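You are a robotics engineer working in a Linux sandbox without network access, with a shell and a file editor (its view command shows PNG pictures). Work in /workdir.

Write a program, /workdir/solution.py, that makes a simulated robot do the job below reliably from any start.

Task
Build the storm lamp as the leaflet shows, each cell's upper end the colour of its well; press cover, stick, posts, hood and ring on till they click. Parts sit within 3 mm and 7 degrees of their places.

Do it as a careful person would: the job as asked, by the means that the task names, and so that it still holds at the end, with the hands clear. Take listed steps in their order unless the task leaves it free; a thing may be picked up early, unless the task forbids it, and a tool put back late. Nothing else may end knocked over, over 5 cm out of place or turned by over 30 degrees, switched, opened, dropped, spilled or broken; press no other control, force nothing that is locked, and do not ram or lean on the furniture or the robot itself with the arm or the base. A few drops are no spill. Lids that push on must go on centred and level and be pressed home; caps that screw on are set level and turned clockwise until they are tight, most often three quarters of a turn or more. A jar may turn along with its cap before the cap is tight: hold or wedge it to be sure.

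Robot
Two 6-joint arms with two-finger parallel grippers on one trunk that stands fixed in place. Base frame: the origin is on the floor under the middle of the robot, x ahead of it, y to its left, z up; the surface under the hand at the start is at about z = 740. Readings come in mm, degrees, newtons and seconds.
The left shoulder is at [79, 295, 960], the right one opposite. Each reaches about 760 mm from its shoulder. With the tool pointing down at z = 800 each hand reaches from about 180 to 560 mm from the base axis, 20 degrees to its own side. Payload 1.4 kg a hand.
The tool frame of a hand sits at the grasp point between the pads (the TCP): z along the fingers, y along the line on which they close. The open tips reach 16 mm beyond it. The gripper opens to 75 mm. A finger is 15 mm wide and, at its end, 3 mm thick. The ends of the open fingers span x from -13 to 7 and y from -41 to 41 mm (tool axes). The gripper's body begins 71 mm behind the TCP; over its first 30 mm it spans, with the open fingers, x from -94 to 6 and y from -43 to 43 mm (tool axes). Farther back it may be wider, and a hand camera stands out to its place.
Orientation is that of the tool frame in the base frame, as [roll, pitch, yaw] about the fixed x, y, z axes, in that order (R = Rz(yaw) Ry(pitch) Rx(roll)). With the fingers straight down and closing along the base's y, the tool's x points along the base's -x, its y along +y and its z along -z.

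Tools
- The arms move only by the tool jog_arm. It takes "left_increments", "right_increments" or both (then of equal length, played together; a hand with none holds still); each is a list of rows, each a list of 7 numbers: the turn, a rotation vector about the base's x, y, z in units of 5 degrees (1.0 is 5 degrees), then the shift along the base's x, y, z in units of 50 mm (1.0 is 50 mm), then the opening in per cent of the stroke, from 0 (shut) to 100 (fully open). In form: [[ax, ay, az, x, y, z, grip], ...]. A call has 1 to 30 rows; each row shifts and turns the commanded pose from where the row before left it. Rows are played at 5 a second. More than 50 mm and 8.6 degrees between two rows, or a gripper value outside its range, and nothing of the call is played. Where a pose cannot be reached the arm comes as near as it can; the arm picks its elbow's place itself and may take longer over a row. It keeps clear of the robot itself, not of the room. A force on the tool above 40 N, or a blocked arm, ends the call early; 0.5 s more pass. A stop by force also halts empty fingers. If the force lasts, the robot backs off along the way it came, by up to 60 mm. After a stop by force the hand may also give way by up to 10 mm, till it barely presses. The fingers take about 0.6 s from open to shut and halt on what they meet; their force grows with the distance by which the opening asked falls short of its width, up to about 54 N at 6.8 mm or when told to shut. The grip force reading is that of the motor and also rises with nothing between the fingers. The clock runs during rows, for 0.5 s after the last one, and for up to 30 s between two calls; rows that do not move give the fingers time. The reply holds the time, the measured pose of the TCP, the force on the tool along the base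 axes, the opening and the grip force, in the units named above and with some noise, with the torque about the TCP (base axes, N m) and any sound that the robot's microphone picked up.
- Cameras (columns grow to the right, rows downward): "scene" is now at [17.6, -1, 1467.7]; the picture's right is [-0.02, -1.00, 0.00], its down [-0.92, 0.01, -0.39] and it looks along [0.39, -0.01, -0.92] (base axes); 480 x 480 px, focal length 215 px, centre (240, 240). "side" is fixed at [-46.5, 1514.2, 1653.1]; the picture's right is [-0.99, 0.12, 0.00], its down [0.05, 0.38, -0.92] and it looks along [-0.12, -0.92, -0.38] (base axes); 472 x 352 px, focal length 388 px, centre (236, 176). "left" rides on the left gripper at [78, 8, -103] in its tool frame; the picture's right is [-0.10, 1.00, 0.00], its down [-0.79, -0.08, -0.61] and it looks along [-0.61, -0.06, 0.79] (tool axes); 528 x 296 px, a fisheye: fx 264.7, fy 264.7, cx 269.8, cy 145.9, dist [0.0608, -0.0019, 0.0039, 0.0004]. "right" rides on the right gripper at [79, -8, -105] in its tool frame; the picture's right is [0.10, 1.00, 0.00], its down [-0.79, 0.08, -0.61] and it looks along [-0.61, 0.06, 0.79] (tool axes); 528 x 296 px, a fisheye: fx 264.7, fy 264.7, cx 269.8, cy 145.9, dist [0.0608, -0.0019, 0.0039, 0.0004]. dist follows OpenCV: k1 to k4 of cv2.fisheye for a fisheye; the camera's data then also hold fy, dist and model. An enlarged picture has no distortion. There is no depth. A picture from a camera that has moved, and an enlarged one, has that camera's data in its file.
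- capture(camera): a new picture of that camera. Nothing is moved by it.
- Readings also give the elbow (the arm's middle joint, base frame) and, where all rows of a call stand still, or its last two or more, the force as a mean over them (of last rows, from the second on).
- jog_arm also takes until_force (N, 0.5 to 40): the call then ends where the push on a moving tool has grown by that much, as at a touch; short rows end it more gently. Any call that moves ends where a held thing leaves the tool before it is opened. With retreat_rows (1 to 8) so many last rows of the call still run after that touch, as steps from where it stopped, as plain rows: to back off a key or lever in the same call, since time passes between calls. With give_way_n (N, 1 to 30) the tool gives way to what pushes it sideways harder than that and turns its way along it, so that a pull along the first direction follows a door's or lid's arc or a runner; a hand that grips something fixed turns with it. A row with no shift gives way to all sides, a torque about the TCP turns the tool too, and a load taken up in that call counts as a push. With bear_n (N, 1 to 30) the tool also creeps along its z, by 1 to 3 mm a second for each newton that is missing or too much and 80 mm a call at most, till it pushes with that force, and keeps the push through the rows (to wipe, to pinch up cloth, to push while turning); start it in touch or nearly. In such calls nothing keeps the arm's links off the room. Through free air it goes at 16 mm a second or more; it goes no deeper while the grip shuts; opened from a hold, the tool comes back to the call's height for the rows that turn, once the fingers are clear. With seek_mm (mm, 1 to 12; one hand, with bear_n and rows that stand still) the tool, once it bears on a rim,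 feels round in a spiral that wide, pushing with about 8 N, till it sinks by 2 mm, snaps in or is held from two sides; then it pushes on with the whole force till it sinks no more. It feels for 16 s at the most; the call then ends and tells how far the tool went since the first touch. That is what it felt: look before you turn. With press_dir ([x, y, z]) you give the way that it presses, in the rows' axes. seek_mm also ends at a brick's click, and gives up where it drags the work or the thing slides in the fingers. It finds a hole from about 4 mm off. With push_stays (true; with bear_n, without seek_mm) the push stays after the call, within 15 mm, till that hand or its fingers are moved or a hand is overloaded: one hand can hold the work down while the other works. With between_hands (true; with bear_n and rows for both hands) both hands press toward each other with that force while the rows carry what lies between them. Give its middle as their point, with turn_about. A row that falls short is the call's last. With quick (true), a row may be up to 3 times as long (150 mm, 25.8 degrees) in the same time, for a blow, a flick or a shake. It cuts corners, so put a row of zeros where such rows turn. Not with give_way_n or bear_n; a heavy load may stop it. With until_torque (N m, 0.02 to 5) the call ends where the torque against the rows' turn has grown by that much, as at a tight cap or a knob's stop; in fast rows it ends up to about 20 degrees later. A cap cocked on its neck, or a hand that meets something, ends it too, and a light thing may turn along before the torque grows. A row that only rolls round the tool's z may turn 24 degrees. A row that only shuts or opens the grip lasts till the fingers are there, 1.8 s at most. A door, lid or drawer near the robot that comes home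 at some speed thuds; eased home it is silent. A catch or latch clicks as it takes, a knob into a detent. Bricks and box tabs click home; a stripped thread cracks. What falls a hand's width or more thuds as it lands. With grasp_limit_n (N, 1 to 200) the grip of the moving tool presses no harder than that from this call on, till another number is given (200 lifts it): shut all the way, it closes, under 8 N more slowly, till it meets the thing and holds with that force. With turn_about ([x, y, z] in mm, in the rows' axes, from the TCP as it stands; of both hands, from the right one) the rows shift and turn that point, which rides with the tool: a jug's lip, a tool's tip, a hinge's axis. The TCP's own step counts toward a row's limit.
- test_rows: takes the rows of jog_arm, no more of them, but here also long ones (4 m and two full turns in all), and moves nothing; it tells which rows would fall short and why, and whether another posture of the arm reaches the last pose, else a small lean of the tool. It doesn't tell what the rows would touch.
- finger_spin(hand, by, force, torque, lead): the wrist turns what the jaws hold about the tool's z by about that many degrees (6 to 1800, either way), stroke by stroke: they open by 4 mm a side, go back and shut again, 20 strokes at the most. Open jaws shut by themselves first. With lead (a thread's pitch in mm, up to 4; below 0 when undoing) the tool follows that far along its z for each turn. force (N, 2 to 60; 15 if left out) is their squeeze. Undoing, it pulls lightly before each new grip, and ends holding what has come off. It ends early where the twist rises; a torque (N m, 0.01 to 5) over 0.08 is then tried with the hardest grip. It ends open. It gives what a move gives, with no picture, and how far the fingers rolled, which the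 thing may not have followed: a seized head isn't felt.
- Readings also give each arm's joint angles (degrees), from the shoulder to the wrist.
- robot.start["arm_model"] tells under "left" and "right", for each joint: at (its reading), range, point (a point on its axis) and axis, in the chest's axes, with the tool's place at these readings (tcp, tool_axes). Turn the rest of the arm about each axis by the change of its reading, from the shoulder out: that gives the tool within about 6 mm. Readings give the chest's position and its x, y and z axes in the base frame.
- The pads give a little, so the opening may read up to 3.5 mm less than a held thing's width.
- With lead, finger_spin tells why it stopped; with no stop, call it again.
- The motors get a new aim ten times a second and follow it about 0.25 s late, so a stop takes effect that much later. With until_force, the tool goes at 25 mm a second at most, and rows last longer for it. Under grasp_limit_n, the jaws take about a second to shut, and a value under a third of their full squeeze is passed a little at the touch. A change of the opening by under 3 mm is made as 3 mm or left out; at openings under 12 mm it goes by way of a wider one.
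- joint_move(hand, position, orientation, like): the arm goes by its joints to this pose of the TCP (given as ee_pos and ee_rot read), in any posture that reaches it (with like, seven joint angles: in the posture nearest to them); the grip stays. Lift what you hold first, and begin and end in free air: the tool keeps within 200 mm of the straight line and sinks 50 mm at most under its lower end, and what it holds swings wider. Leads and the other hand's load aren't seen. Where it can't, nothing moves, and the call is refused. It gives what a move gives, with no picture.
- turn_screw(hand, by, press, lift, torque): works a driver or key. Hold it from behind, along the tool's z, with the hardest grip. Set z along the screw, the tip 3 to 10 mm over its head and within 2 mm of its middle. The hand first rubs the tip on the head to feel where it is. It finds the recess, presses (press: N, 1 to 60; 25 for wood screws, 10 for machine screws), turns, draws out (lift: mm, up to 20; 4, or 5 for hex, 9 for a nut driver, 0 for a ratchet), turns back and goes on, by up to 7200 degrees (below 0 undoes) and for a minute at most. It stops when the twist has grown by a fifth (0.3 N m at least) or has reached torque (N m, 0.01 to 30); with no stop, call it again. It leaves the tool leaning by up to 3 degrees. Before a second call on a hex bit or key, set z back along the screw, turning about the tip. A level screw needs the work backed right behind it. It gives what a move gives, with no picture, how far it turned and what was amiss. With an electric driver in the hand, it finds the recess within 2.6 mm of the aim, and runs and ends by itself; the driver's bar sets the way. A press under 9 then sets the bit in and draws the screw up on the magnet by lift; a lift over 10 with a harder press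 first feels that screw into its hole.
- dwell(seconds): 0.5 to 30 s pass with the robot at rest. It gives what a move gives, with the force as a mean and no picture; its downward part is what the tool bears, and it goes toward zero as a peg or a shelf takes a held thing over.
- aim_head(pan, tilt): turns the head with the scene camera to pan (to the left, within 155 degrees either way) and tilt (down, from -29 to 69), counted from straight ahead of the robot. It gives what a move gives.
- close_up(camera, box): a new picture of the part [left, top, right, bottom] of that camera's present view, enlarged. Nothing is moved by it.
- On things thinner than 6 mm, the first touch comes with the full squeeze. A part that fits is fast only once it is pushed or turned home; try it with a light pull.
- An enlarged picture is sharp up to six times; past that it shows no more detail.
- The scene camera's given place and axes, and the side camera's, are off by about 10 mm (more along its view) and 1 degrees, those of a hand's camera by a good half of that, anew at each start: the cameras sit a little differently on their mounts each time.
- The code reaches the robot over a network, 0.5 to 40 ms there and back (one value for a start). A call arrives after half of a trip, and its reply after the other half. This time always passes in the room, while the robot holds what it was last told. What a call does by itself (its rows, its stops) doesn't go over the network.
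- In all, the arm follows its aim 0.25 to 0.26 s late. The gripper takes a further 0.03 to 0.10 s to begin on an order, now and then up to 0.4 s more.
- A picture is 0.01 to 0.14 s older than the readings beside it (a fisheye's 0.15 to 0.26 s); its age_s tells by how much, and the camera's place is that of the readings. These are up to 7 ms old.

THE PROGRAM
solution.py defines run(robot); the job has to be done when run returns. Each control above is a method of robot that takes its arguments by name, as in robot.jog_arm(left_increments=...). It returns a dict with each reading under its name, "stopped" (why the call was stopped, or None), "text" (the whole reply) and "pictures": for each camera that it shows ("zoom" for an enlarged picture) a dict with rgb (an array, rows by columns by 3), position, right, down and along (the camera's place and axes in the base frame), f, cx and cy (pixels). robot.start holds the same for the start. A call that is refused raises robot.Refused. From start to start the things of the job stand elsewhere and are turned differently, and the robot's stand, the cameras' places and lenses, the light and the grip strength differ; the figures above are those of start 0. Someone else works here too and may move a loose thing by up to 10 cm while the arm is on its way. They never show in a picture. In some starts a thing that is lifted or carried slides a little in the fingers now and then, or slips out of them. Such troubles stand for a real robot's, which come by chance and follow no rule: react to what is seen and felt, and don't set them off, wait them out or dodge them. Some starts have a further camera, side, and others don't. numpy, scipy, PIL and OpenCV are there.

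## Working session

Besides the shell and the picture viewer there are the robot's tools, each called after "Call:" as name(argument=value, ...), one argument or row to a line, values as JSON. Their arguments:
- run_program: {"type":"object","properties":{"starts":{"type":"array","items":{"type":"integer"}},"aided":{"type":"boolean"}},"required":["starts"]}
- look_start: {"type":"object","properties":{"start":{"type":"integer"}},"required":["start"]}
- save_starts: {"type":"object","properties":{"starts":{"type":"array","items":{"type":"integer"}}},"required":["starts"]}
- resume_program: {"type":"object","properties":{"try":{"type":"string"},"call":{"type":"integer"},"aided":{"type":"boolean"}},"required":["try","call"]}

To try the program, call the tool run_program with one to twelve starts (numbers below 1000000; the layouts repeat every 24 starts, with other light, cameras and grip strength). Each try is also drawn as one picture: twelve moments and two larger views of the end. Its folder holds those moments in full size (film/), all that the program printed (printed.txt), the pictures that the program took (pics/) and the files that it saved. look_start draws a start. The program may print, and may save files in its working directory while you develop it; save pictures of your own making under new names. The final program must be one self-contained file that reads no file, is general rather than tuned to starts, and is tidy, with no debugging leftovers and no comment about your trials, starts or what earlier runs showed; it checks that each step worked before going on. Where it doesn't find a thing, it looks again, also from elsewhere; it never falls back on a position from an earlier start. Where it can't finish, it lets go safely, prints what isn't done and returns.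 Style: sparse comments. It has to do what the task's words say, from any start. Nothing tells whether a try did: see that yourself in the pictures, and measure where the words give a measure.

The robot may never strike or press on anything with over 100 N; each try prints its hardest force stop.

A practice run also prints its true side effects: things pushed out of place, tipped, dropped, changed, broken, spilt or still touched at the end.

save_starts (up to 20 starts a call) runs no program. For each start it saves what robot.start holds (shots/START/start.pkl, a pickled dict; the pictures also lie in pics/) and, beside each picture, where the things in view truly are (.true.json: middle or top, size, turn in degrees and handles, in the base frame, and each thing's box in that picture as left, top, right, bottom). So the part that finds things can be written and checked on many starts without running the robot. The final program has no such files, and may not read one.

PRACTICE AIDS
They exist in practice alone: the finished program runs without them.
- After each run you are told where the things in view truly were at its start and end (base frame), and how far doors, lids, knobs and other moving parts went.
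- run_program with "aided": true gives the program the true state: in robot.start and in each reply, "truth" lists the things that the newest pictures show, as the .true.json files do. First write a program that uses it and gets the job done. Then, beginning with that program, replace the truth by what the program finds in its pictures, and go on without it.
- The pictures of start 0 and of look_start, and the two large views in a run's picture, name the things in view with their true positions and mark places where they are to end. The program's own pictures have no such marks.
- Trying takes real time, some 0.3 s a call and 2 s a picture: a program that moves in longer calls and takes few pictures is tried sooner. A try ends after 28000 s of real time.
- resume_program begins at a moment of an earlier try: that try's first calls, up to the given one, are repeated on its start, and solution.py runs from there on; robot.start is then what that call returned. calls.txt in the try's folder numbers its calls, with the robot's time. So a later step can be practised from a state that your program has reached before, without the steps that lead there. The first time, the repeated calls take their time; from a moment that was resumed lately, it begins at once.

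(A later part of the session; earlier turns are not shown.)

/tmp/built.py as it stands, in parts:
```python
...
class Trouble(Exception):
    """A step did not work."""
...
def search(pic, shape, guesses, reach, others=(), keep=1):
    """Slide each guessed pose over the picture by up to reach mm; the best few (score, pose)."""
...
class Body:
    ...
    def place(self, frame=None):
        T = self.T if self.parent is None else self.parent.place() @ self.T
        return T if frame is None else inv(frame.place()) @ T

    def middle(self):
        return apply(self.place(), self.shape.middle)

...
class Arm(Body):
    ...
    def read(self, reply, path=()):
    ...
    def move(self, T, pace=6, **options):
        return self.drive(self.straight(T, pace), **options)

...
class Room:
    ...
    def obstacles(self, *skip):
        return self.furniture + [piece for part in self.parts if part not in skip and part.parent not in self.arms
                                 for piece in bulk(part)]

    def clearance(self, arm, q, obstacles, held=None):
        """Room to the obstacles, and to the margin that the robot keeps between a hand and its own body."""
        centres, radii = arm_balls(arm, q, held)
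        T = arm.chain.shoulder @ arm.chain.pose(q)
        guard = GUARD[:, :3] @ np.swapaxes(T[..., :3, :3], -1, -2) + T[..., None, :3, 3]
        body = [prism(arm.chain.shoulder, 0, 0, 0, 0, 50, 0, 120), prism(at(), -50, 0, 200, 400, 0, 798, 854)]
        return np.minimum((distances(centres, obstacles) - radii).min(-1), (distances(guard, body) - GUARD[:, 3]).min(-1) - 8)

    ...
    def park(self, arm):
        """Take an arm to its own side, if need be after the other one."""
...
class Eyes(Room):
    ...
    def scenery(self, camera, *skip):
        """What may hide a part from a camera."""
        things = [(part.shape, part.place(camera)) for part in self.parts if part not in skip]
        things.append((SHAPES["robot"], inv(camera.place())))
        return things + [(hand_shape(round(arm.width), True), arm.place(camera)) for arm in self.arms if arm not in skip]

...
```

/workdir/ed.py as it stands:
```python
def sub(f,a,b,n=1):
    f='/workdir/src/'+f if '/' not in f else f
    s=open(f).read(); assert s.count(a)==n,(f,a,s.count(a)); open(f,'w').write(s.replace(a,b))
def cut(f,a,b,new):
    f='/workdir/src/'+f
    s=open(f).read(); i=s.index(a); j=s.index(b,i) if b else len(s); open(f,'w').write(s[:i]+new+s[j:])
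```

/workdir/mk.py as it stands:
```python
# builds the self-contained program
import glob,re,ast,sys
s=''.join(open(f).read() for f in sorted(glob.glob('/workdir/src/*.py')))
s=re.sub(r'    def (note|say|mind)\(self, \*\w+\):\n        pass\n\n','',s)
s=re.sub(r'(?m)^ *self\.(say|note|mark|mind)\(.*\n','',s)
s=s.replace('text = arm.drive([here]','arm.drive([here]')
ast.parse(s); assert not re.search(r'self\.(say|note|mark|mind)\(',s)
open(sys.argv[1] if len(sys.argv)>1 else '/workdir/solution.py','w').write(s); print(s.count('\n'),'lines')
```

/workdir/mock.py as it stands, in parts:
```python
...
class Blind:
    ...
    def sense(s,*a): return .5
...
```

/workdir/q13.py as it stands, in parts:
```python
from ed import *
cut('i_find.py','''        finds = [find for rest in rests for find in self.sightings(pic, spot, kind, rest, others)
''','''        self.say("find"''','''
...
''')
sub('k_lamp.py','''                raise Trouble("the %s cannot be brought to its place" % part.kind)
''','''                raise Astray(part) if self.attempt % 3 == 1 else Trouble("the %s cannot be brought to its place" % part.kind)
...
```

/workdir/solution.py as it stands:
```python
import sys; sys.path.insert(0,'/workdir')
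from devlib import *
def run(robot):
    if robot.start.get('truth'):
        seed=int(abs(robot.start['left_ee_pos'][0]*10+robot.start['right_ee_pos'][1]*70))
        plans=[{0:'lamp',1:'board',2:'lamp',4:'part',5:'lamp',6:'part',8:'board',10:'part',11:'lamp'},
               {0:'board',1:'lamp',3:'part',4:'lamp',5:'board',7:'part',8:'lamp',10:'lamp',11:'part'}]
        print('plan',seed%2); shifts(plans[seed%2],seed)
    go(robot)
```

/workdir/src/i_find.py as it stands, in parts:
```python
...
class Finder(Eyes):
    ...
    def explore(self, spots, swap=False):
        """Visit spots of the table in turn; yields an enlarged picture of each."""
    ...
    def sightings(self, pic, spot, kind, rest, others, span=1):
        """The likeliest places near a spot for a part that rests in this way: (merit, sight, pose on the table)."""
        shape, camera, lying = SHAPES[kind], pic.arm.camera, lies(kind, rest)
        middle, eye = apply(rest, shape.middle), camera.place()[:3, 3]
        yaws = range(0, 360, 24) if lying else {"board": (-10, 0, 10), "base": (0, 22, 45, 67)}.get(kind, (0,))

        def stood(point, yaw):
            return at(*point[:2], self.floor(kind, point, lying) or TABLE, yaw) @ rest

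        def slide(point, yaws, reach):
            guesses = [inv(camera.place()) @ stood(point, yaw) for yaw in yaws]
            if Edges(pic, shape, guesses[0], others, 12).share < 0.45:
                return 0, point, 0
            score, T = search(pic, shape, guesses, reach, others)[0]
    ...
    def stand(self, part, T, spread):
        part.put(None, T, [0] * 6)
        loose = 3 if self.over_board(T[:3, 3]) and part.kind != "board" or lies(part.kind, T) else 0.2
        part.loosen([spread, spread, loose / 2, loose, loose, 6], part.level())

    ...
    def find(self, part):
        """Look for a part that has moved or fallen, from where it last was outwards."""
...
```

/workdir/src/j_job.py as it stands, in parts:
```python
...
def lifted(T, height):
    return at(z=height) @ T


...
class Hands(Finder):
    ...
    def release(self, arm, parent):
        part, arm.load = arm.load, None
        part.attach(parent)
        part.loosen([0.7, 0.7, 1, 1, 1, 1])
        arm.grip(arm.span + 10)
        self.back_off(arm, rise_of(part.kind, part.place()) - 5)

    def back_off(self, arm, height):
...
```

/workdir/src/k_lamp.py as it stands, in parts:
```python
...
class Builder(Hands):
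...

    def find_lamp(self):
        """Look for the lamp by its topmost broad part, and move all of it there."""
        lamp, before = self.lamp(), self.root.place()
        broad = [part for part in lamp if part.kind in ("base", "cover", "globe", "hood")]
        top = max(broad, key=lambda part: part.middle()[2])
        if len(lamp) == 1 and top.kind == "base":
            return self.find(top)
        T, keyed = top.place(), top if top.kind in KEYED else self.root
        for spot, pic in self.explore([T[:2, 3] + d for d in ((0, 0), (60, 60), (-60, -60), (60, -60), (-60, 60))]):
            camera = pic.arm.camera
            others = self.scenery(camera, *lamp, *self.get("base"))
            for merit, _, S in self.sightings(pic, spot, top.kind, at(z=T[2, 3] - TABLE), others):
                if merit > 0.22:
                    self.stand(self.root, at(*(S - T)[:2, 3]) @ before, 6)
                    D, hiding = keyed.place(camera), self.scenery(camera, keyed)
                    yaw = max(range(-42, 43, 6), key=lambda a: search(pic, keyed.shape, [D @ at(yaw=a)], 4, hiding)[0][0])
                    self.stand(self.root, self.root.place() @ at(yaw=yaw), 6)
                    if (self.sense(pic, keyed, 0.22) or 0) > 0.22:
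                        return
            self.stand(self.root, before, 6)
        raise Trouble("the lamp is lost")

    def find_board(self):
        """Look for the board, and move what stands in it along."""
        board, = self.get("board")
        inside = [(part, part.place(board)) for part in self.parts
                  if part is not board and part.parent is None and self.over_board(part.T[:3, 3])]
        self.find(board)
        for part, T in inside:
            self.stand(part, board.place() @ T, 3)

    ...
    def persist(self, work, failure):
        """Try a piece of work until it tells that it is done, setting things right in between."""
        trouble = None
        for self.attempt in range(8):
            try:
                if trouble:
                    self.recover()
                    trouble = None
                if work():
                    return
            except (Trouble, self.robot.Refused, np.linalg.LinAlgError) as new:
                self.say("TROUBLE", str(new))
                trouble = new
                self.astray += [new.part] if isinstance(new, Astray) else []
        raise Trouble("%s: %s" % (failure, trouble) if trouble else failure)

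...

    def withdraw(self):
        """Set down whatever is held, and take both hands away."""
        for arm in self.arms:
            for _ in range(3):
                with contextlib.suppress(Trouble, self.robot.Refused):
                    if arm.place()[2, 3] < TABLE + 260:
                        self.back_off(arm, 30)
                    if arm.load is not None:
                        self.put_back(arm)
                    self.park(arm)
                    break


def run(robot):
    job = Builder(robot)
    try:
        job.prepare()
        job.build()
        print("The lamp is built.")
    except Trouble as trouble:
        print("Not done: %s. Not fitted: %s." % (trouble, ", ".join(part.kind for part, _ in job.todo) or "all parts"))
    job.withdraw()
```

```bash
cd /workdir && grep -n "=====\|TROUBLE\|INJECT\|plan \|relay" runs/040_start20/log.txt | cut -c1-150 | tail -42; awk '/===== s10/,/===== s11/' runs/040_start20/log.txt | cut -c1-150 | grep -v "cell\|stick\|reflector" | tail -110
```

```text
381:406 INJECT shift cover [18.2 81.4  0. ] -9.32
382:406 plan cover 0.67 right 9.93
385:412 TROUBLE the cover is not where it should be
391:419 plan cover 0.69 right 10.01
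451:465 ===== s5 t=158
452:465 plan stick 1.08 left 20.01
455:470 TROUBLE the stick is not where it should be
464:486 plan stick 1.37 right 20.24
471:501 INJECT shift cover [-74.8 -44.4   0. ] 20.02
479:509 TROUBLE the cover is not where it should be
513:544 ===== s6 t=174
514:544 INJECT shift reflector [-9.7 91.3  0. ] -14.50
515:544 plan reflector 0.11 right 10.01
520:548 TROUBLE the reflector is not where it should be
525:556 plan reflector 0.38 right 9.99
591:618 ===== s7 t=188
592:618 plan globe 0.66 right 19.89
708:706 ===== s8 t=204
709:706 INJECT shift board [91.1 24.6  0. ] -7.99
710:706 plan post 1.56 right 20.03
713:710 TROUBLE the post is not where it should be
722:726 plan post 1.81 right 19.99
774:765 ===== s9 t=214
775:765 plan post 1.41 left 10.01
852:816 ===== s10 t=222
853:816 INJECT shift hood [-44.3 -64.9   0. ] 13.67
854:816 plan hood 0.21 right 10.14
856:821 TROUBLE the hood is not where it should be
861:831 plan hood 0.44 right 10.04
925:874 ===== s11 t=230
926:874 plan ring 4.83 left 20.00
933:889 plan pass 9.77 right 20.00 [ 428.9  114.7 1009.9]
948:914 INJECT shift cover [46.5 70.   0. ] -12.56
949:914 TROUBLE out of the right arm's reach
950:914 TROUBLE out of the right arm's reach
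951:914 TROUBLE out of the right arm's reach
952:914 TROUBLE out of the right arm's reach
955:926 plan ring 6.75 right 33.28
970:946 TROUBLE the cover is not where it should be
974:962 TROUBLE the lamp is lost
980:978 TROUBLE the lamp is lost
984:990 TROUBLE the lamp is lost
816 ===== s10 t=222
816 INJECT shift hood [-44.3 -64.9   0. ] 13.67
816 plan hood 0.21 right 10.14
    821 r hood score 0.02 n 628 sur -1 [-4.8 -7.   2.9 -0.6  0.3 -0.7]
821 TROUBLE the hood is not where it should be
823 view 75 1.18
826 find hood [ 401.6 -257.9] 0.44
828 view 119 1.28
831 inspect hood [np.float64(0.49)] hood
831 plan hood 0.44 right 10.04
    835 r hood score 0.44 n 637 sur 1 [-0.8  1.   0.1  0.1  0.1  0.7]
    838 r hood score 0.42 n 622 sur 1 [-0.4 -0.6 -0.4 -0.3  0.2 -0.3]
    840 r hood score 0.41 n 578 sur 1 [ 0.5 -0.5 -0.5 -0.2 -0.1 -0.2]
841 width 37.10
    843 r hood score 0.45 n 617 sur 1 [0.1 1.2 0.4 0.1 0.2 0. ]
846 view 52 1.67
    849 r hood score 0.44 n 617 sur 0 [ 0.1  0.3 -0.3 -0.1 -0.1 -0.1]
    850 r cover score 0.30 n 202 sur 2 [0.3 1.8 0.8 0.4 0.6 0.1]
    850 r globe score 0.38 n 22 sur 1 [-0.7 -0.2  0.3  0.  -0.1 -0. ]
    850 r post score 0.46 n 17 sur 0 [ 0.1  0.2  0.  -0.  -0.2  0.1]
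    850 r hood score 0.44 n 558 sur 0 [-0.   0.1 -0.1  0.  -0.   0. ]
    851 l cover score 0.41 n 294 sur 0 [ 0.3 -0.2 -0.1  0.2 -0.2 -0. ]
    851 l globe score 0.50 n 162 sur 1 [-0.1  0.6 -0.  -0.2 -0.1  0. ]
    851 l post score 0.45 n 100 sur 0 [ 0.1  0.  -0.1  0.1  0.1 -0. ]
    851 l post score 0.40 n 15 sur 0 [ 0.  -0.1  0.1  0.  -0.  -0. ]
    851 l hood score 0.46 n 306 sur 0 [ 0.8 -0.2 -0.2  0.1  0.   0. ]
851   off [-2.2 -1.6 22.3 -0.5 -0.2 -0.2] [-0.1 -0.6 -1. ]
    854 r cover score 0.32 n 230 sur 3 [-1.4  0.6 -0.3 -0.1  0.3  0.2]
    854 r globe score 0.43 n 14 sur 0 [-0.5 -0.   0.2 -0.  -0.  -0. ]
    854 r hood score 0.44 n 567 sur 0 [-0.   0.2 -0.2  0.1  0.  -0. ]
    855 l cover score 0.43 n 315 sur 1 [ 0.4  0.2  0.1  0.1 -0.1  0.1]
    855 l globe score 0.50 n 117 sur 0 [-0.1  0.7  0.2 -0.1 -0.   0. ]
    855 l post score 0.47 n 95 sur 0 [ 0.2 -0.  -0.1  0.2  0.2 -0. ]
    855 l hood score 0.46 n 331 sur 5 [ 0.2  0.8  0.2  0.   0.2 -0.1]
855   off [ 0.5 -0.2 10.3 -0.3 -0.2  0. ] [4.1 2.6 0.4]
    859 r cover score 0.31 n 245 sur 2 [-0.3 -0.7 -0.6  0.1  0.5  0. ]
    859 r globe score 0.42 n 21 sur 1 [-0.8 -0.2  0.2 -0.  -0.1 -0. ]
    859 r hood score 0.44 n 567 sur 0 [ 0.  -0.1 -0.  -0.1 -0.1 -0. ]
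    860 l cover score 0.42 n 315 sur 1 [ 0.3  0.2 -0.2  0.1 -0.2  0.1]
    860 l globe score 0.49 n 130 sur 1 [ 0.   0.6 -0.  -0.1 -0.   0. ]
    860 l post score 0.45 n 103 sur 0 [ 0.1 -0.  -0.2  0.1  0.2 -0. ]
    860 l hood score 0.45 n 328 sur 1 [ 0.6 -0.1 -0.4 -0.1  0.1  0.1]
860   off [ 0.2  0.3 12.3 -0.1 -0.2 -0.3] [ 1.5  1.1 -0.1]
    862 r cover score 0.31 n 245 sur 1 [-0.4  0.8  0.3  0.2  0.5  0. ]
    862 r hood score 0.43 n 578 sur 0 [ 0.   0.   0.   0.1 -0.1 -0. ]
    863 l cover score 0.41 n 317 sur 0 [ 0.3 -0.1 -0.2  0.1 -0.1  0.2]
    863 l globe score 0.53 n 57 sur 0 [-0.1  0.6  0.2 -0.2  0.   0. ]
    863 l post score 0.47 n 89 sur 0 [ 0.2 -0.1 -0.3  0.2  0.1 -0. ]
    863 l hood score 0.47 n 342 sur 1 [ 0.3 -0.1 -0.6 -0.1  0.2 -0. ]
863   off [ 0.1 -0.3  3.6 -0.1 -0.1 -0.1] [2.  1.7 0.5]
864 press 6 [ 0.  -0.7  1.1 -0.3 -0.1  0. ] [0.2 0.7 2.1] 
865 press 12 [ 0.4 -0.4 -0.4 -0.3 -0.2 -0. ] [ 2.   1.3 10.9] 
866 press 18 [ 0.8 -0.8 -1.5 -0.3 -0.3 -0. ] [ 1.1  0.3 16.8] 
867 press 24 [ 0.9 -0.9 -3.8 -0.3 -0.3 -0. ] [-0.3 -0.2 22. ] heard: snap
    869 r cover score 0.32 n 256 sur 1 [ 0.7 -0.7 -1.  -0.1  0.2  0. ]
    869 r post score 0.53 n 17 sur 0 [-0.1 -0.1  0.3  0.1 -0.1  0. ]
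    869 r post score 0.52 n 26 sur 0 [-0.1 -0.1  0.3  0.  -0.1 -0. ]
    869 r hood score 0.44 n 575 sur 0 [-0.  -0.1  0.1 -0.2 -0.1 -0. ]
    870 l cover score 0.43 n 330 sur 1 [-0.1  0.3 -0.3  0.1 -0.1  0.1]
    870 l globe score 0.54 n 55 sur 0 [-0.1  0.6  0.2 -0.1  0.  -0. ]
    870 l post score 0.46 n 90 sur 0 [ 0.   0.1 -0.1  0.1  0.2 -0. ]
    870 l hood score 0.50 n 341 sur 1 [ 0.4 -0.2  0.1 -0.1  0.2 -0.2]
870   off [-0.   0.  -0.2 -0.  -0.1 -0.1] [-2.2 -1.2  0.3]
    873 r cover score 0.37 n 140 sur 0 [-0.3 -0.2  0.1  0.2  0.3  0.1]
    873 r post score 0.51 n 18 sur 0 [-0.1  0.1  0.3 -0.  -0.1 -0. ]
    873 r post score 0.58 n 18 sur 0 [-0.1  0.1  0.3  0.  -0.1  0.1]
    873 r hood score 0.45 n 640 sur 0 [-0.1  0.2  0.2  0.1 -0.2 -0.2]
    874 l cover score 0.43 n 325 sur 0 [ 0.4  0.1 -0.4  0.  -0.1 -0. ]
    874 l globe score 0.53 n 55 sur 0 [-0.1  0.5  0.2 -0.1  0.  -0. ]
    874 l post score 0.46 n 90 sur 0 [ 0.1 -0.  -0.2  0.   0.1 -0. ]
    874 l hood score 0.51 n 376 sur 2 [ 0.6 -0.1 -0.5 -0.2  0.3 -0.1]
874   off [-0.1  0.1 -0.2 -0.  -0.1 -0.1] [-3.9 -3.2 -3.1]
874 left at [-0.1  0.1 -0.2 -0.  -0.1 -0.1] True
874 ===== s11 t=230
```

```bash
cd /workdir && grep -n "=====\|TROUBLE\|INJECT\|plan \|relay" runs/040_start14/log.txt | cut -c1-110 | tail -36; awk '/===== s10/,/===== s11/' runs/040_start14/log.txt | cut -c1-130 | grep -v "cell\|stick\|reflector" | head -90
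```

```text
387:375 TROUBLE out of the right arm's reach
388:377 TROUBLE out of the right arm's reach
391:391 plan cover 4.68 right 29.97
407:411 TROUBLE the base is not where it should be
461:459 ===== s5 t=148
462:459 INJECT shift board [ 21.  -81.8   0. ] -4.62
463:459 plan stick 7.58 left 39.99
466:463 TROUBLE the stick is not where it should be
475:479 plan stick 8.28 left 39.68
528:536 ===== s6 t=158
529:536 plan reflector 1.29 right 29.97
584:576 ===== s7 t=167
585:576 INJECT shift globe [-78.5  -7.8   0. ] 12.73
586:576 plan globe 1.25 right 29.94
589:580 TROUBLE the globe is not where it should be
594:588 plan globe 1.85 right 29.92
655:651 ===== s8 t=177
656:651 plan post 5.86 right 40.01
662:668 INJECT shift cover [-24.   82.1   0. ] -27.75
670:676 TROUBLE the cover is not where it should be
742:731 ===== s9 t=189
743:731 plan post 8.27 left 40.04
826:789 ===== s10 t=197
827:789 plan hood 3.55 right 30.10
834:802 INJECT shift cover [ 44.5 -83.1   0. ] 31.22
842:810 TROUBLE the cover is not where it should be
1184:982 TROUBLE the hood does not go in
1187:996 plan hood 5.15 right 30.02
1502:1142 TROUBLE the hood does not go in
1831:1280 TROUBLE the hood does not go in
1834:1295 plan hood 6.30 right 30.04
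2149:1442 TROUBLE the hood does not go in
2498:1599 TROUBLE the hood does not go in
2501:1614 plan hood 7.26 right 30.00
2855:1792 TROUBLE the hood does not go in
3194:1945 TROUBLE the hood does not go in
789 ===== s10 t=197
789 plan hood 3.55 right 30.10
    792 r ring score 0.55 n 55 sur 0 [-0.3 -0.1  0.3  0.1 -0.1  0. ]
    793 r hood score 0.54 n 605 sur 3 [ 1.9 -0.4  0.4  0.3  0.1  0. ]
    795 r hood score 0.54 n 591 sur 6 [-2.3  1.6  0.   0.1  0.   0.3]
    798 r hood score 0.50 n 591 sur 0 [ 0.3  0.4 -0.1  0.1 -0.  -0.1]
800 width 36.70
    802 r hood score 0.50 n 629 sur 0 [ 0.1 -0.1 -0.4  0.  -0.2  0.1]
802 INJECT shift cover [ 44.5 -83.1   0. ] 31.22
805 view 99 1.51
    808 r hood score 0.48 n 629 sur 0 [ 0.   0.2 -0.1  0.1 -0.1 -0.1]
    809 r cover score 0.07 n 81 sur -1 [-3.1  0.9  1.1  0.1 -0.   0.6]
    809 r hood score 0.47 n 525 sur 0 [-0.   0.1 -0.1  0.  -0.   0. ]
    810 l cover score 0.05 n 261 sur -1 [ 3.3 -1.6  5.2  0.4  0.   0.9]
    810 l hood score 0.47 n 317 sur 0 [-0.5 -0.3 -0.2 -0.2 -0.1  0.1]
810   off [ 2.4 -0.7 20.6 -0.7 -0.1 -0.2] [4.3 2.3 1.3]
810 TROUBLE the cover is not where it should be
814 view 131 1.36
    817 l cover score 0.37 n 297 sur 1 [ 0.2  0.3  0.4 -0.1 -0.1 -4.9]
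822 view 61 1.81
    825 r hood score 0.51 n 628 sur 5 [ 0.4 -0.2  0.4  0.3 -1.2 -0.8]
    826 r cover score 0.25 n 62 sur 1 [-1.   0.8  0.5  0.   0.3 -0.8]
    826 r post score 0.26 n 65 sur 0 [-0.2  0.2  0.4 -0.1 -0.1 -0. ]
    826 r post score 0.34 n 28 sur 127 [ 4.7 -4.6 -0.8  0.2  0.1 -0.1]
    826 r globe score 0.60 n 95 sur 2 [-1.1  0.7  1.2  0.1 -0.2  0.2]
    826 r hood score 0.51 n 517 sur 1 [-0.  -0.1  0.   0.  -0.2 -0.2]
    827 l cover score 0.35 n 338 sur 1 [-0.4 -0.3  0.2  0.1 -0.2 -0.3]
    827 l post score 0.22 n 16 sur 0 [-0.  -0.2 -0.5  0.1  0.1  0.1]
    827 l post score 0.40 n 116 sur 556 [12.1  5.7  1.   0.2  0.2 -0.4]
    827 l globe score 0.55 n 177 sur 1 [ 0.6  1.5  1.2 -0.1  0.1  0. ]
    827 l hood score 0.45 n 348 sur 1 [-1.1  0.   0.5  0.1 -0.3 -0.1]
827   off [ 2.4  1.5 24.  -0.1 -1.2 -0.7] [ 4.   2.6 -0.1]
    830 r cover score 0.27 n 137 sur 1 [ 0.   0.5  0.2  0.4  0.3 -1. ]
    830 r post score 0.27 n 62 sur 2 [-0.7  0.5  0.  -0.  -0.1 -0.2]
    830 r post score 0.40 n 20 sur 0 [ 0.2 -0.2 -0.1 -0.1 -0.1 -0. ]
    830 r globe score 0.44 n 54 sur 1 [-0.4  0.4  0.3 -0.1 -0.  -0. ]
    830 r hood score 0.50 n 546 sur 2 [-0.   0.1  0.1  0.6 -0.  -0.4]
    831 l cover score 0.34 n 359 sur 2 [ 0.1 -0.2 -0.5  0.1 -0.1  0.1]
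    831 l post score 0.44 n 104 sur 0 [-0.2  0.1 -0.2  0.2  0.2  0. ]
    831 l globe score 0.49 n 108 sur 0 [ 0.3  0.9  0.5 -0.1  0.1  0. ]
    831 l hood score 0.49 n 372 sur 0 [-0.  -0.2 -0.1 -0.1 -0.  -0.2]
831   off [-2.3 -1.5  9.2 -0.2 -0.   0.8] [0.6 1.1 0. ]
    837 r cover score 0.22 n 116 sur 3 [-1.1 -0.8 -0.4  0.1  0.2 -0.4]
    837 r post score 0.28 n 61 sur 0 [-0.4  0.9  0.  -0.1 -0.2 -0.2]
    837 r post score 0.40 n 22 sur 0 [-0.3 -0.1 -0.2 -0.  -0.   0. ]
    837 r globe score 0.45 n 56 sur 1 [-0.4  0.5  0.3  0.  -0.  -0. ]
    837 r hood score 0.51 n 536 sur 1 [-0.   0.1 -0.1  0.2 -0.  -0.4]
    838 l cover score 0.34 n 353 sur 1 [ 0.4  0.2 -0.6  0.1 -0.1  0. ]
    838 l post score 0.40 n 118 sur 0 [ 0.1 -0.1 -0.2  0.1  0.1 -0. ]
    838 l globe score 0.56 n 134 sur 0 [0.3 0.6 0.3 0.1 0.1 0. ]
    838 l hood score 0.48 n 363 sur 0 [ 0.1  0.  -0.2 -0.1 -0.  -0.2]
838   off [ 0.9  0.1 13.2  0.7 -0.6 -0.3] [-1.5 -1.1 -0.8]
    840 r cover score 0.24 n 107 sur 3 [ 0.6  0.6  0.3  0.1  0.1 -0.5]
    840 r post score 0.28 n 62 sur 0 [-0.5  1.2  0.1 -0.1 -0.2 -0.3]
    840 r post score 0.42 n 21 sur 0 [ 0.2  0.   0.1  0.   0.  -0. ]
    840 r globe score 0.45 n 56 sur 0 [-0.3  0.2  0.1 -0.1  0.  -0. ]
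    840 r hood score 0.50 n 533 sur 0 [-0.   0.  -0.   0.1 -0.  -0.3]
    841 l cover score 0.34 n 353 sur 1 [ 0.3  0.  -0.4  0.  -0.   0.1]
    841 l post score 0.41 n 118 sur 0 [-0.1 -0.1 -0.1  0.1  0.1  0. ]
    841 l globe score 0.56 n 134 sur 0 [0.2 0.6 0.3 0.  0.1 0. ]
    841 l hood score 0.48 n 366 sur 2 [-0.  -0.3 -0.3 -0.2  0.1 -0.2]
841   off [-0.6 -0.3 13.3  0.6 -0.3 -0.1] [ 0.8  0.1 -0.6]
    847 r cover score 0.21 n 114 sur 1 [-0.5 -0.3 -0.5  0.   0.1 -0.5]
    847 r post score 0.30 n 60 sur 1 [-0.3  1.3 -0.  -0.1 -0.3 -0.3]
    847 r post score 0.40 n 22 sur 0 [-0.2 -0.2 -0.2 -0.  -0.   0. ]
    847 r globe score 0.44 n 56 sur 0 [-0.2  0.3  0.1  0.1 -0.  -0. ]
    847 r hood score 0.51 n 533 sur 0 [ 0.   0.2 -0.1  0.1 -0.  -0.3]
    848 l cover score 0.34 n 350 sur 1 [ 0.7  0.3 -0.4  0.  -0.1 -0.4]
    848 l post score 0.41 n 118 sur 0 [-0.  -0.1 -0.   0.1  0.1  0. ]
    848 l globe score 0.56 n 134 sur 0 [0.2 0.5 0.3 0.1 0.1 0. ]
    848 l hood score 0.49 n 362 sur 1 [ 0.1 -0.2  0.2 -0.2 -0.  -0.2]
848   off [ 0.7 -0.  13.4  0.6 -0.5 -0.2] [ 0.  -0.3 -0.5]
    855 r cover score 0.25 n 140 sur 1 [-0.3 -0.1 -1.1  0.2  0.1 -0.5]
    855 r post score 0.31 n 60 sur 1 [-0.3  1.6  0.3 -0.2 -0.3 -0.6]
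    855 r post score 0.38 n 20 sur 0 [-0.3 -0.2 -0.3  0.   0.   0.1]
    855 r globe score 0.43 n 53 sur 0 [-0.1  0.1  0.1  0.1  0.  -0. ]
    855 r hood score 0.50 n 547 sur 0 [-0.   0.2 -0.2 -0.1 -0.  -0.3]
    856 l cover score 0.34 n 359 sur 0 [ 0.3 -0.2 -0.5 -0.   0.   0.1]
    856 l post score 0.43 n 104 sur 0 [-0.2 -0.1 -0.   0.1  0.1  0. ]
    856 l globe score 0.50 n 103 sur 0 [ 0.3  0.6  0.4 -0.   0.1  0. ]
    856 l hood score 0.48 n 370 sur 1 [ 0.4 -0.5  0.3 -0.2  0.  -0.3]
856   off [-1.2 -2.   8.8  0.  -0.1 -0.1] [-3.  -1.2  0.8]
856 stuck at 4.50
    859 r cover score 0.26 n 133 sur 0 [ 0.1  0.6 -0.2  0.3  0.1 -0.6]
    859 r post score 0.31 n 60 sur 1 [-0.5  1.7  0.3 -0.2 -0.2 -0.6]
    859 r post score 0.40 n 20 sur 0 [-0.2 -0.  -0.1  0.  -0.   0.1]
    859 r globe score 0.45 n 52 sur 0 [-0.4  0.2  0.2  0.  -0.  -0. ]
    859 r hood score 0.51 n 547 sur 0 [-0.1  0.5 -0.4 -0.1 -0.  -0.1]
    860 l cover score 0.34 n 355 sur 0 [ 0.4  0.2 -0.4  0.1 -0.  -0.1]
    860 l post score 0.43 n 105 sur 0 [-0.2 -0.2 -0.   0.1  0.1  0.1]
```

```bash
cd /workdir && python - <<'E'
from ed import *
cut('k_lamp.py','    def find_lamp(self):','    def find_board(self):','''    def agreement(self, pic, yaw):
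        """How well the lamp suits a picture if it is turned by yaw."""
        root, others = self.root.place(pic.arm.camera) @ at(yaw=yaw), self.scenery(pic.arm.camera, *self.parts)
        built = [(part.shape, root @ part.place(self.root)) for part in self.lamp()]
        return sum(search(pic, shape, [T], 3, others + [one for one in built if one[1] is not T])[0][0]
                   for shape, T in built) - abs(yaw) / 2500

    def find_lamp(self):
        """Look for the lamp by its topmost broad part, and move all of it there."""
        lamp, before = self.lamp(), self.root.place()
        broad = [part for part in lamp if part.kind in ("base", "cover", "globe", "hood")]
        top = max(broad, key=lambda part: part.middle()[2])
        if len(lamp) == 1 and top.kind == "base":
            return self.find(top)
        T = top.place()
        for spot, pic in self.explore(T[:2, 3] + [(0, 0), (60, 60), (-60, -60), (60, -60), (-60, 60)]):
            others = self.scenery(pic.arm.camera, *lamp, *self.get("base"))
            for merit, _, S in self.sightings(pic, spot, top.kind, at(z=T[2, 3] - TABLE), others):
                if merit > 0.22:
                    self.stand(self.root, at(*(S - T)[:2, 3]) @ before, 6)
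                    if (self.sense(pic, top, 0.22) or 0) > 0.22:
                        yaw = max(range(-42, 43, 3), key=lambda yaw: self.agreement(pic, yaw))
                        return self.stand(self.root, self.root.place() @ at(yaw=yaw), 4)
            self.stand(self.root, before, 6)
        raise Trouble("the lamp is lost")

''')
sub('k_lamp.py','''            except (Trouble, self.robot.Refused, np.linalg.LinAlgError) as new:''','''            except Exception as new:''')
cut('k_lamp.py','    def withdraw(self):','def run(robot):','''    def withdraw(self):
        """Set down whatever is held, and take both hands away."""
        for arm in self.arms:
            for let_go in (self.put_back, self.put_back, self.lower, self.lower):
                with contextlib.suppress(Trouble, self.robot.Refused):
                    if arm.place()[2, 3] < TABLE + 260:
                        self.back_off(arm, 30)
                    if arm.load is not None:
                        let_go(arm)
                    self.park(arm)
                    break


''')
open('src/j_job.py','a').write('''
    def lower(self, arm):
        """Let go of the held part on whatever is below it."""
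        for _ in range(15):
            room = self.clearance(arm, arm.q, self.obstacles())
            if room < 3:
                break
            arm.move(lifted(arm.place(), -room), 4)
        self.release(arm, None)
''')
sub('i_find.py','''        yaws = range(0, 360, 24) if lying else {"board": (-10, 0, 10), "base": (0, 22, 45, 67)}.get(kind, (0,))
''','''        turns = {"board": range(0, 360, 10) if self.attempt > 1 else (-10, 0, 10), "base": (0, 22, 45, 67)}
        yaws = range(0, 360, 24) if lying else turns.get(kind, (0,))
''')
E
tail -5 src/j_job.py; tail -c 300 src/j_job.py | od -c | tail -3; head -3 src/k_lamp.py
```

```text
            room = self.clearance(arm, arm.q, self.obstacles())
            if room < 3:
                break
            arm.move(lifted(arm.place(), -room), 4)
        self.release(arm, None)
0000420                   s   e   l   f   .   r   e   l   e   a   s   e
0000440   (   a   r   m   ,       N   o   n   e   )  \n
0000454


# ---------------------------------------------------------------- the lamp
```

```bash
cd /workdir && python - <<'E'
from ed import *
sub('k_lamp.py','''                    if (self.sense(pic, top, 0.22) or 0) > 0.22:
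                        yaw = max(range(-42, 43, 3), key=lambda yaw: self.agreement(pic, yaw))
                        return self.stand(self.root, self.root.place() @ at(yaw=yaw), 4)
''','''                    yaw = max(range(-42, 43, 3), key=lambda yaw: self.agreement(pic, yaw))
                    self.stand(self.root, self.root.place() @ at(yaw=yaw), 6)
                    if (self.sense(pic, top, 0.22) or 0) > 0.22:
                        return
''')
E
cat > lint.py <<'E'
import ast,sys,re,collections
s=open(sys.argv[1]).read(); t=ast.parse(s)
loads=collections.Counter(n.id for n in ast.walk(t) if isinstance(n,ast.Name) and isinstance(n.ctx,ast.Load))
attrs=collections.Counter(n.attr for n in ast.walk(t) if isinstance(n,ast.Attribute) and isinstance(n.ctx,ast.Load))
for n in ast.walk(t):
    if isinstance(n,(ast.FunctionDef,ast.ClassDef)) and not n.name.startswith('__') and not loads[n.name] and not attrs[n.name]: print('unused def',n.name,n.lineno)
    if isinstance(n,ast.Attribute) and isinstance(n.ctx,ast.Store) and not attrs[n.attr]: print('unused attr',n.attr,n.lineno)
    if isinstance(n,ast.FunctionDef):
        L={m.id for m in ast.walk(n) if isinstance(m,ast.Name) and isinstance(m.ctx,ast.Load)}
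        for m in ast.walk(n):
            if isinstance(m,ast.Name) and isinstance(m.ctx,ast.Store) and m.id not in L and m.id!='_': print('unused var',n.name,m.id,m.lineno)
        for a in n.args.args:
            if a.arg not in L and a.arg!='self': print('unused arg',n.name,a.arg)
for n in t.body:
    if isinstance(n,ast.Assign):
        for m in ast.walk(n):
            if isinstance(m,ast.Name) and isinstance(m.ctx,ast.Store) and not loads[m.id]: print('unused const',m.id)
L=s.split('\n'); print('long',[(i+1,len(l)) for i,l in enumerate(L) if len(l)>120])
print('blank runs',[i for i in range(len(L)-2) if not L[i] and not L[i+1] and L[i+2].startswith(' ')], 'trailing',[i for i,l in enumerate(L) if l!=l.rstrip()])
E
python mk.py /tmp/s.py && python lint.py /tmp/s.py; cat src/*.py | awk 'length>120' 
```

```text
2256 lines
unused def wrap 75
unused def run 2248
unused var hand_over cost 1808
unused var bring cost 2106
unused attr force 769
unused const _
long [(268, 124), (318, 126), (322, 121), (324, 130), (349, 123), (350, 122), (423, 124), (914, 121), (951, 122), (974, 121), (1014, 125), (1042, 126), (1075, 122), (1081, 124), (1083, 139), (1100, 124), (1171, 121), (1224, 121), (1355, 135), (1357, 123), (1372, 126), (1420, 128), (1422, 121), (1511, 123), (1529, 124), (1567, 128), (1569, 129), (1616, 129), (1672, 125), (1719, 128), (1725, 128), (1736, 129), (1796, 124), (1803, 123), (2108, 125), (2171, 124)]
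blank runs [] trailing []
    return Shape([(0, 0, (0, 0, "-", 4, 0, "-", 5, 1, "-", 5, 12, "-", 8, 12, *bands, "-", 8, 68, "W", 6, 70, "W", 0, 70))])
COUNTS = {"board": 1, "base": 1, "cover": 1, "hood": 1, "globe": 1, "reflector": 1, "ring": 1, "red cell": 2, "black cell": 2}
SIDES = {"red cell": (90, 13, 26, 13), "black cell": (90, 13, 26, 13), "stick": (90, 8, 16, 26), "post": (90, 5, 10, 47),
LYING = {kind: pose(turn([tilt, 0, 0]), height * UP) @ pose(p=-SHAPES[kind].middle) for kind, (tilt, height, *_) in SIDES.items()}
SEATS = {"red cell": ("base", 6, 27.7, 0, 45), "black cell": ("base", 6, 27.7, 0, 45), "cover": ("base", 25.7, 8, 2.5, 46),
         "stick": ("cover", 49, 11, 7.5, 28), "reflector": ("cover", 40, 20, 0, 94), "globe": ("cover", 40.5, 6.5, 0, 95),
            self.maps[key] = cv2.GaussianBlur(self.maps[direction % 8] * suits(*sides, one == other, one == 0), (0, 0), 0.9)
          (-18, 12, (0, -15, -29)), (-30, 16, (-2, -20, -38)), (-45, 22, (-4, -28, -52)), (-60, 26, (-6, -32, -58, -80)))
    return np.array([(x, s * (opening + thick) / 2, z, thick / 2) for z, thick, xs in FINGER for x in xs for s in (1, -1)]
    hand = np.swapaxes((M[..., 5, :, :] @ arm.chain.tool)[..., :3, :] @ np.c_[held[:, :3], np.ones(len(held))].T, -1, -2)
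        self.furniture = [prism(at(), 500, 0, 1500, 1500, 0, TABLE - 200, TABLE), prism(at(), -50, 0, 200, 400, 0, 830, 893),
        return np.minimum((distances(centres, obstacles) - radii).min(-1), (distances(guard, body) - GUARD[:, 3]).min(-1) - 8)
        heights = {round(z) for z in (a[2], b[2], *(min(a[2], b[2]) + np.array([12, 28, 50]))) if z > min(a[2], b[2]) - 1}
                points = np.vstack([np.linspace(p, q, int(norm(q - p) / 30) + 2)[1:] for p, q in zip(corners, corners[1:])])
                q = arm.posture(np.array([pose(turn(spin * s) @ A[:3, :3], p) for p, s in zip(points, gone / gone[-1])]) @ inv(arm.load.T))
                ends = [have[end] + rate * np.linalg.norm((centres - centres[end])[:, 0, :axes], axis=1) for end in (0, -1)]
        return things + [(hand_shape(round(arm.width), True), arm.place(camera)) for arm in self.arms if arm not in skip]
        own = hand_shape(round(arm.opening), True).cast(arm.camera.T[:3, 3], unit(rays @ T[:, :3, :3]).reshape(-1, 3))[0]
            if score < 0.04 or any(norm(point[:2] - T[:2, 3]) < 15 and T[:3, 2] @ stood(point, yaw)[:3, 2] > 0.8 for _, _, T in found):
            fine = yaw + np.arange(-12, 13, 3) if lying or kind == "board" else range(0, 360, 6) if kind in KEYED else (0,)
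                 for tilt, count in ((0, 1), (22, 6), (45, 10), (68, 14), (90, 15)) for yaw in np.arange(count) * 360 / count]
                others = self.scenery(pic.arm.camera, *[part for part in self.parts if "board" == kind or "board" != part.kind])
                finds += [(kind, *find) for find in self.sightings(pic, spot, kind, rest, others, 1 + (kind == "board"))]
        borne = (balls[room < 9, :2] - part.middle()[:2]) @ np.array([turn([0, 0, a])[0, :2] for a in range(0, 360, 30)]).T
            pixels = [pic.pixel(apply(part.place(camera) @ at(x, y), rim)).clip(0, pic.limit).astype(int) for x, y in WELLS]
                spots = sorted([s for s in SPOTS + shift if (s > low).all() and (s < high).all()], key=lambda s: norm(s - last))
                    tops = [apply(one.place(), BULK[one.kind][0][-1] * UP) for one in self.get("base", "cover", "globe", "hood")]
    for (odd, along, across, width), yaw, lean, roll in itertools.product(places, (0, 180), LEANS, (0, -8, 8, -16, 16, -24, 24)):
            cost[ok] = (np.maximum(0, 16 - slack[ok]) / 6) ** 2 + (np.maximum(0, 7 - room) / 3) ** 2 + (q[:, 0, 5] / 80) ** 2
                cost = self.costs(arm, np.array(targets) @ G, high * UP, GRIPS[part.kind][0] + 6, self.obstacles(part), pressed)
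        giver, width, best = hand_at(held, span_of(kind, LYING[kind], held) + 8), GRIPS[kind][0], [(np.inf, None, None)] * count
        q = self.random.uniform([-80, -50, -30, -115, -60, -100], [10, 40, 55, -20, 60, 100], (40000, 6)) * [side, 1, 1, 1, 1, 1]
        R = T[:3, :3] if endwise(inv(T)) or width == GRIPS["ring"][0] else swing(T[:3, 2], T[:3, 2] * [1, 0, 1]) @ T[:3, :3]
        """Pass a part that is held from the side to the other hand, which takes it by its top; which target that suits."""
            self.say("plan", part.kind, cost, arm and arm.side, arm and np.degrees(np.arccos(-(part.place() @ G)[2, 2])))
                raise Astray(part) if self.attempt % 3 == 1 else Trouble("the %s cannot be brought to its place" % part.kind)
            if part and (part.seat is None or self.attempt % (4 if part.kind in TOPPLES and not part.sideways else 2) == 0):
```

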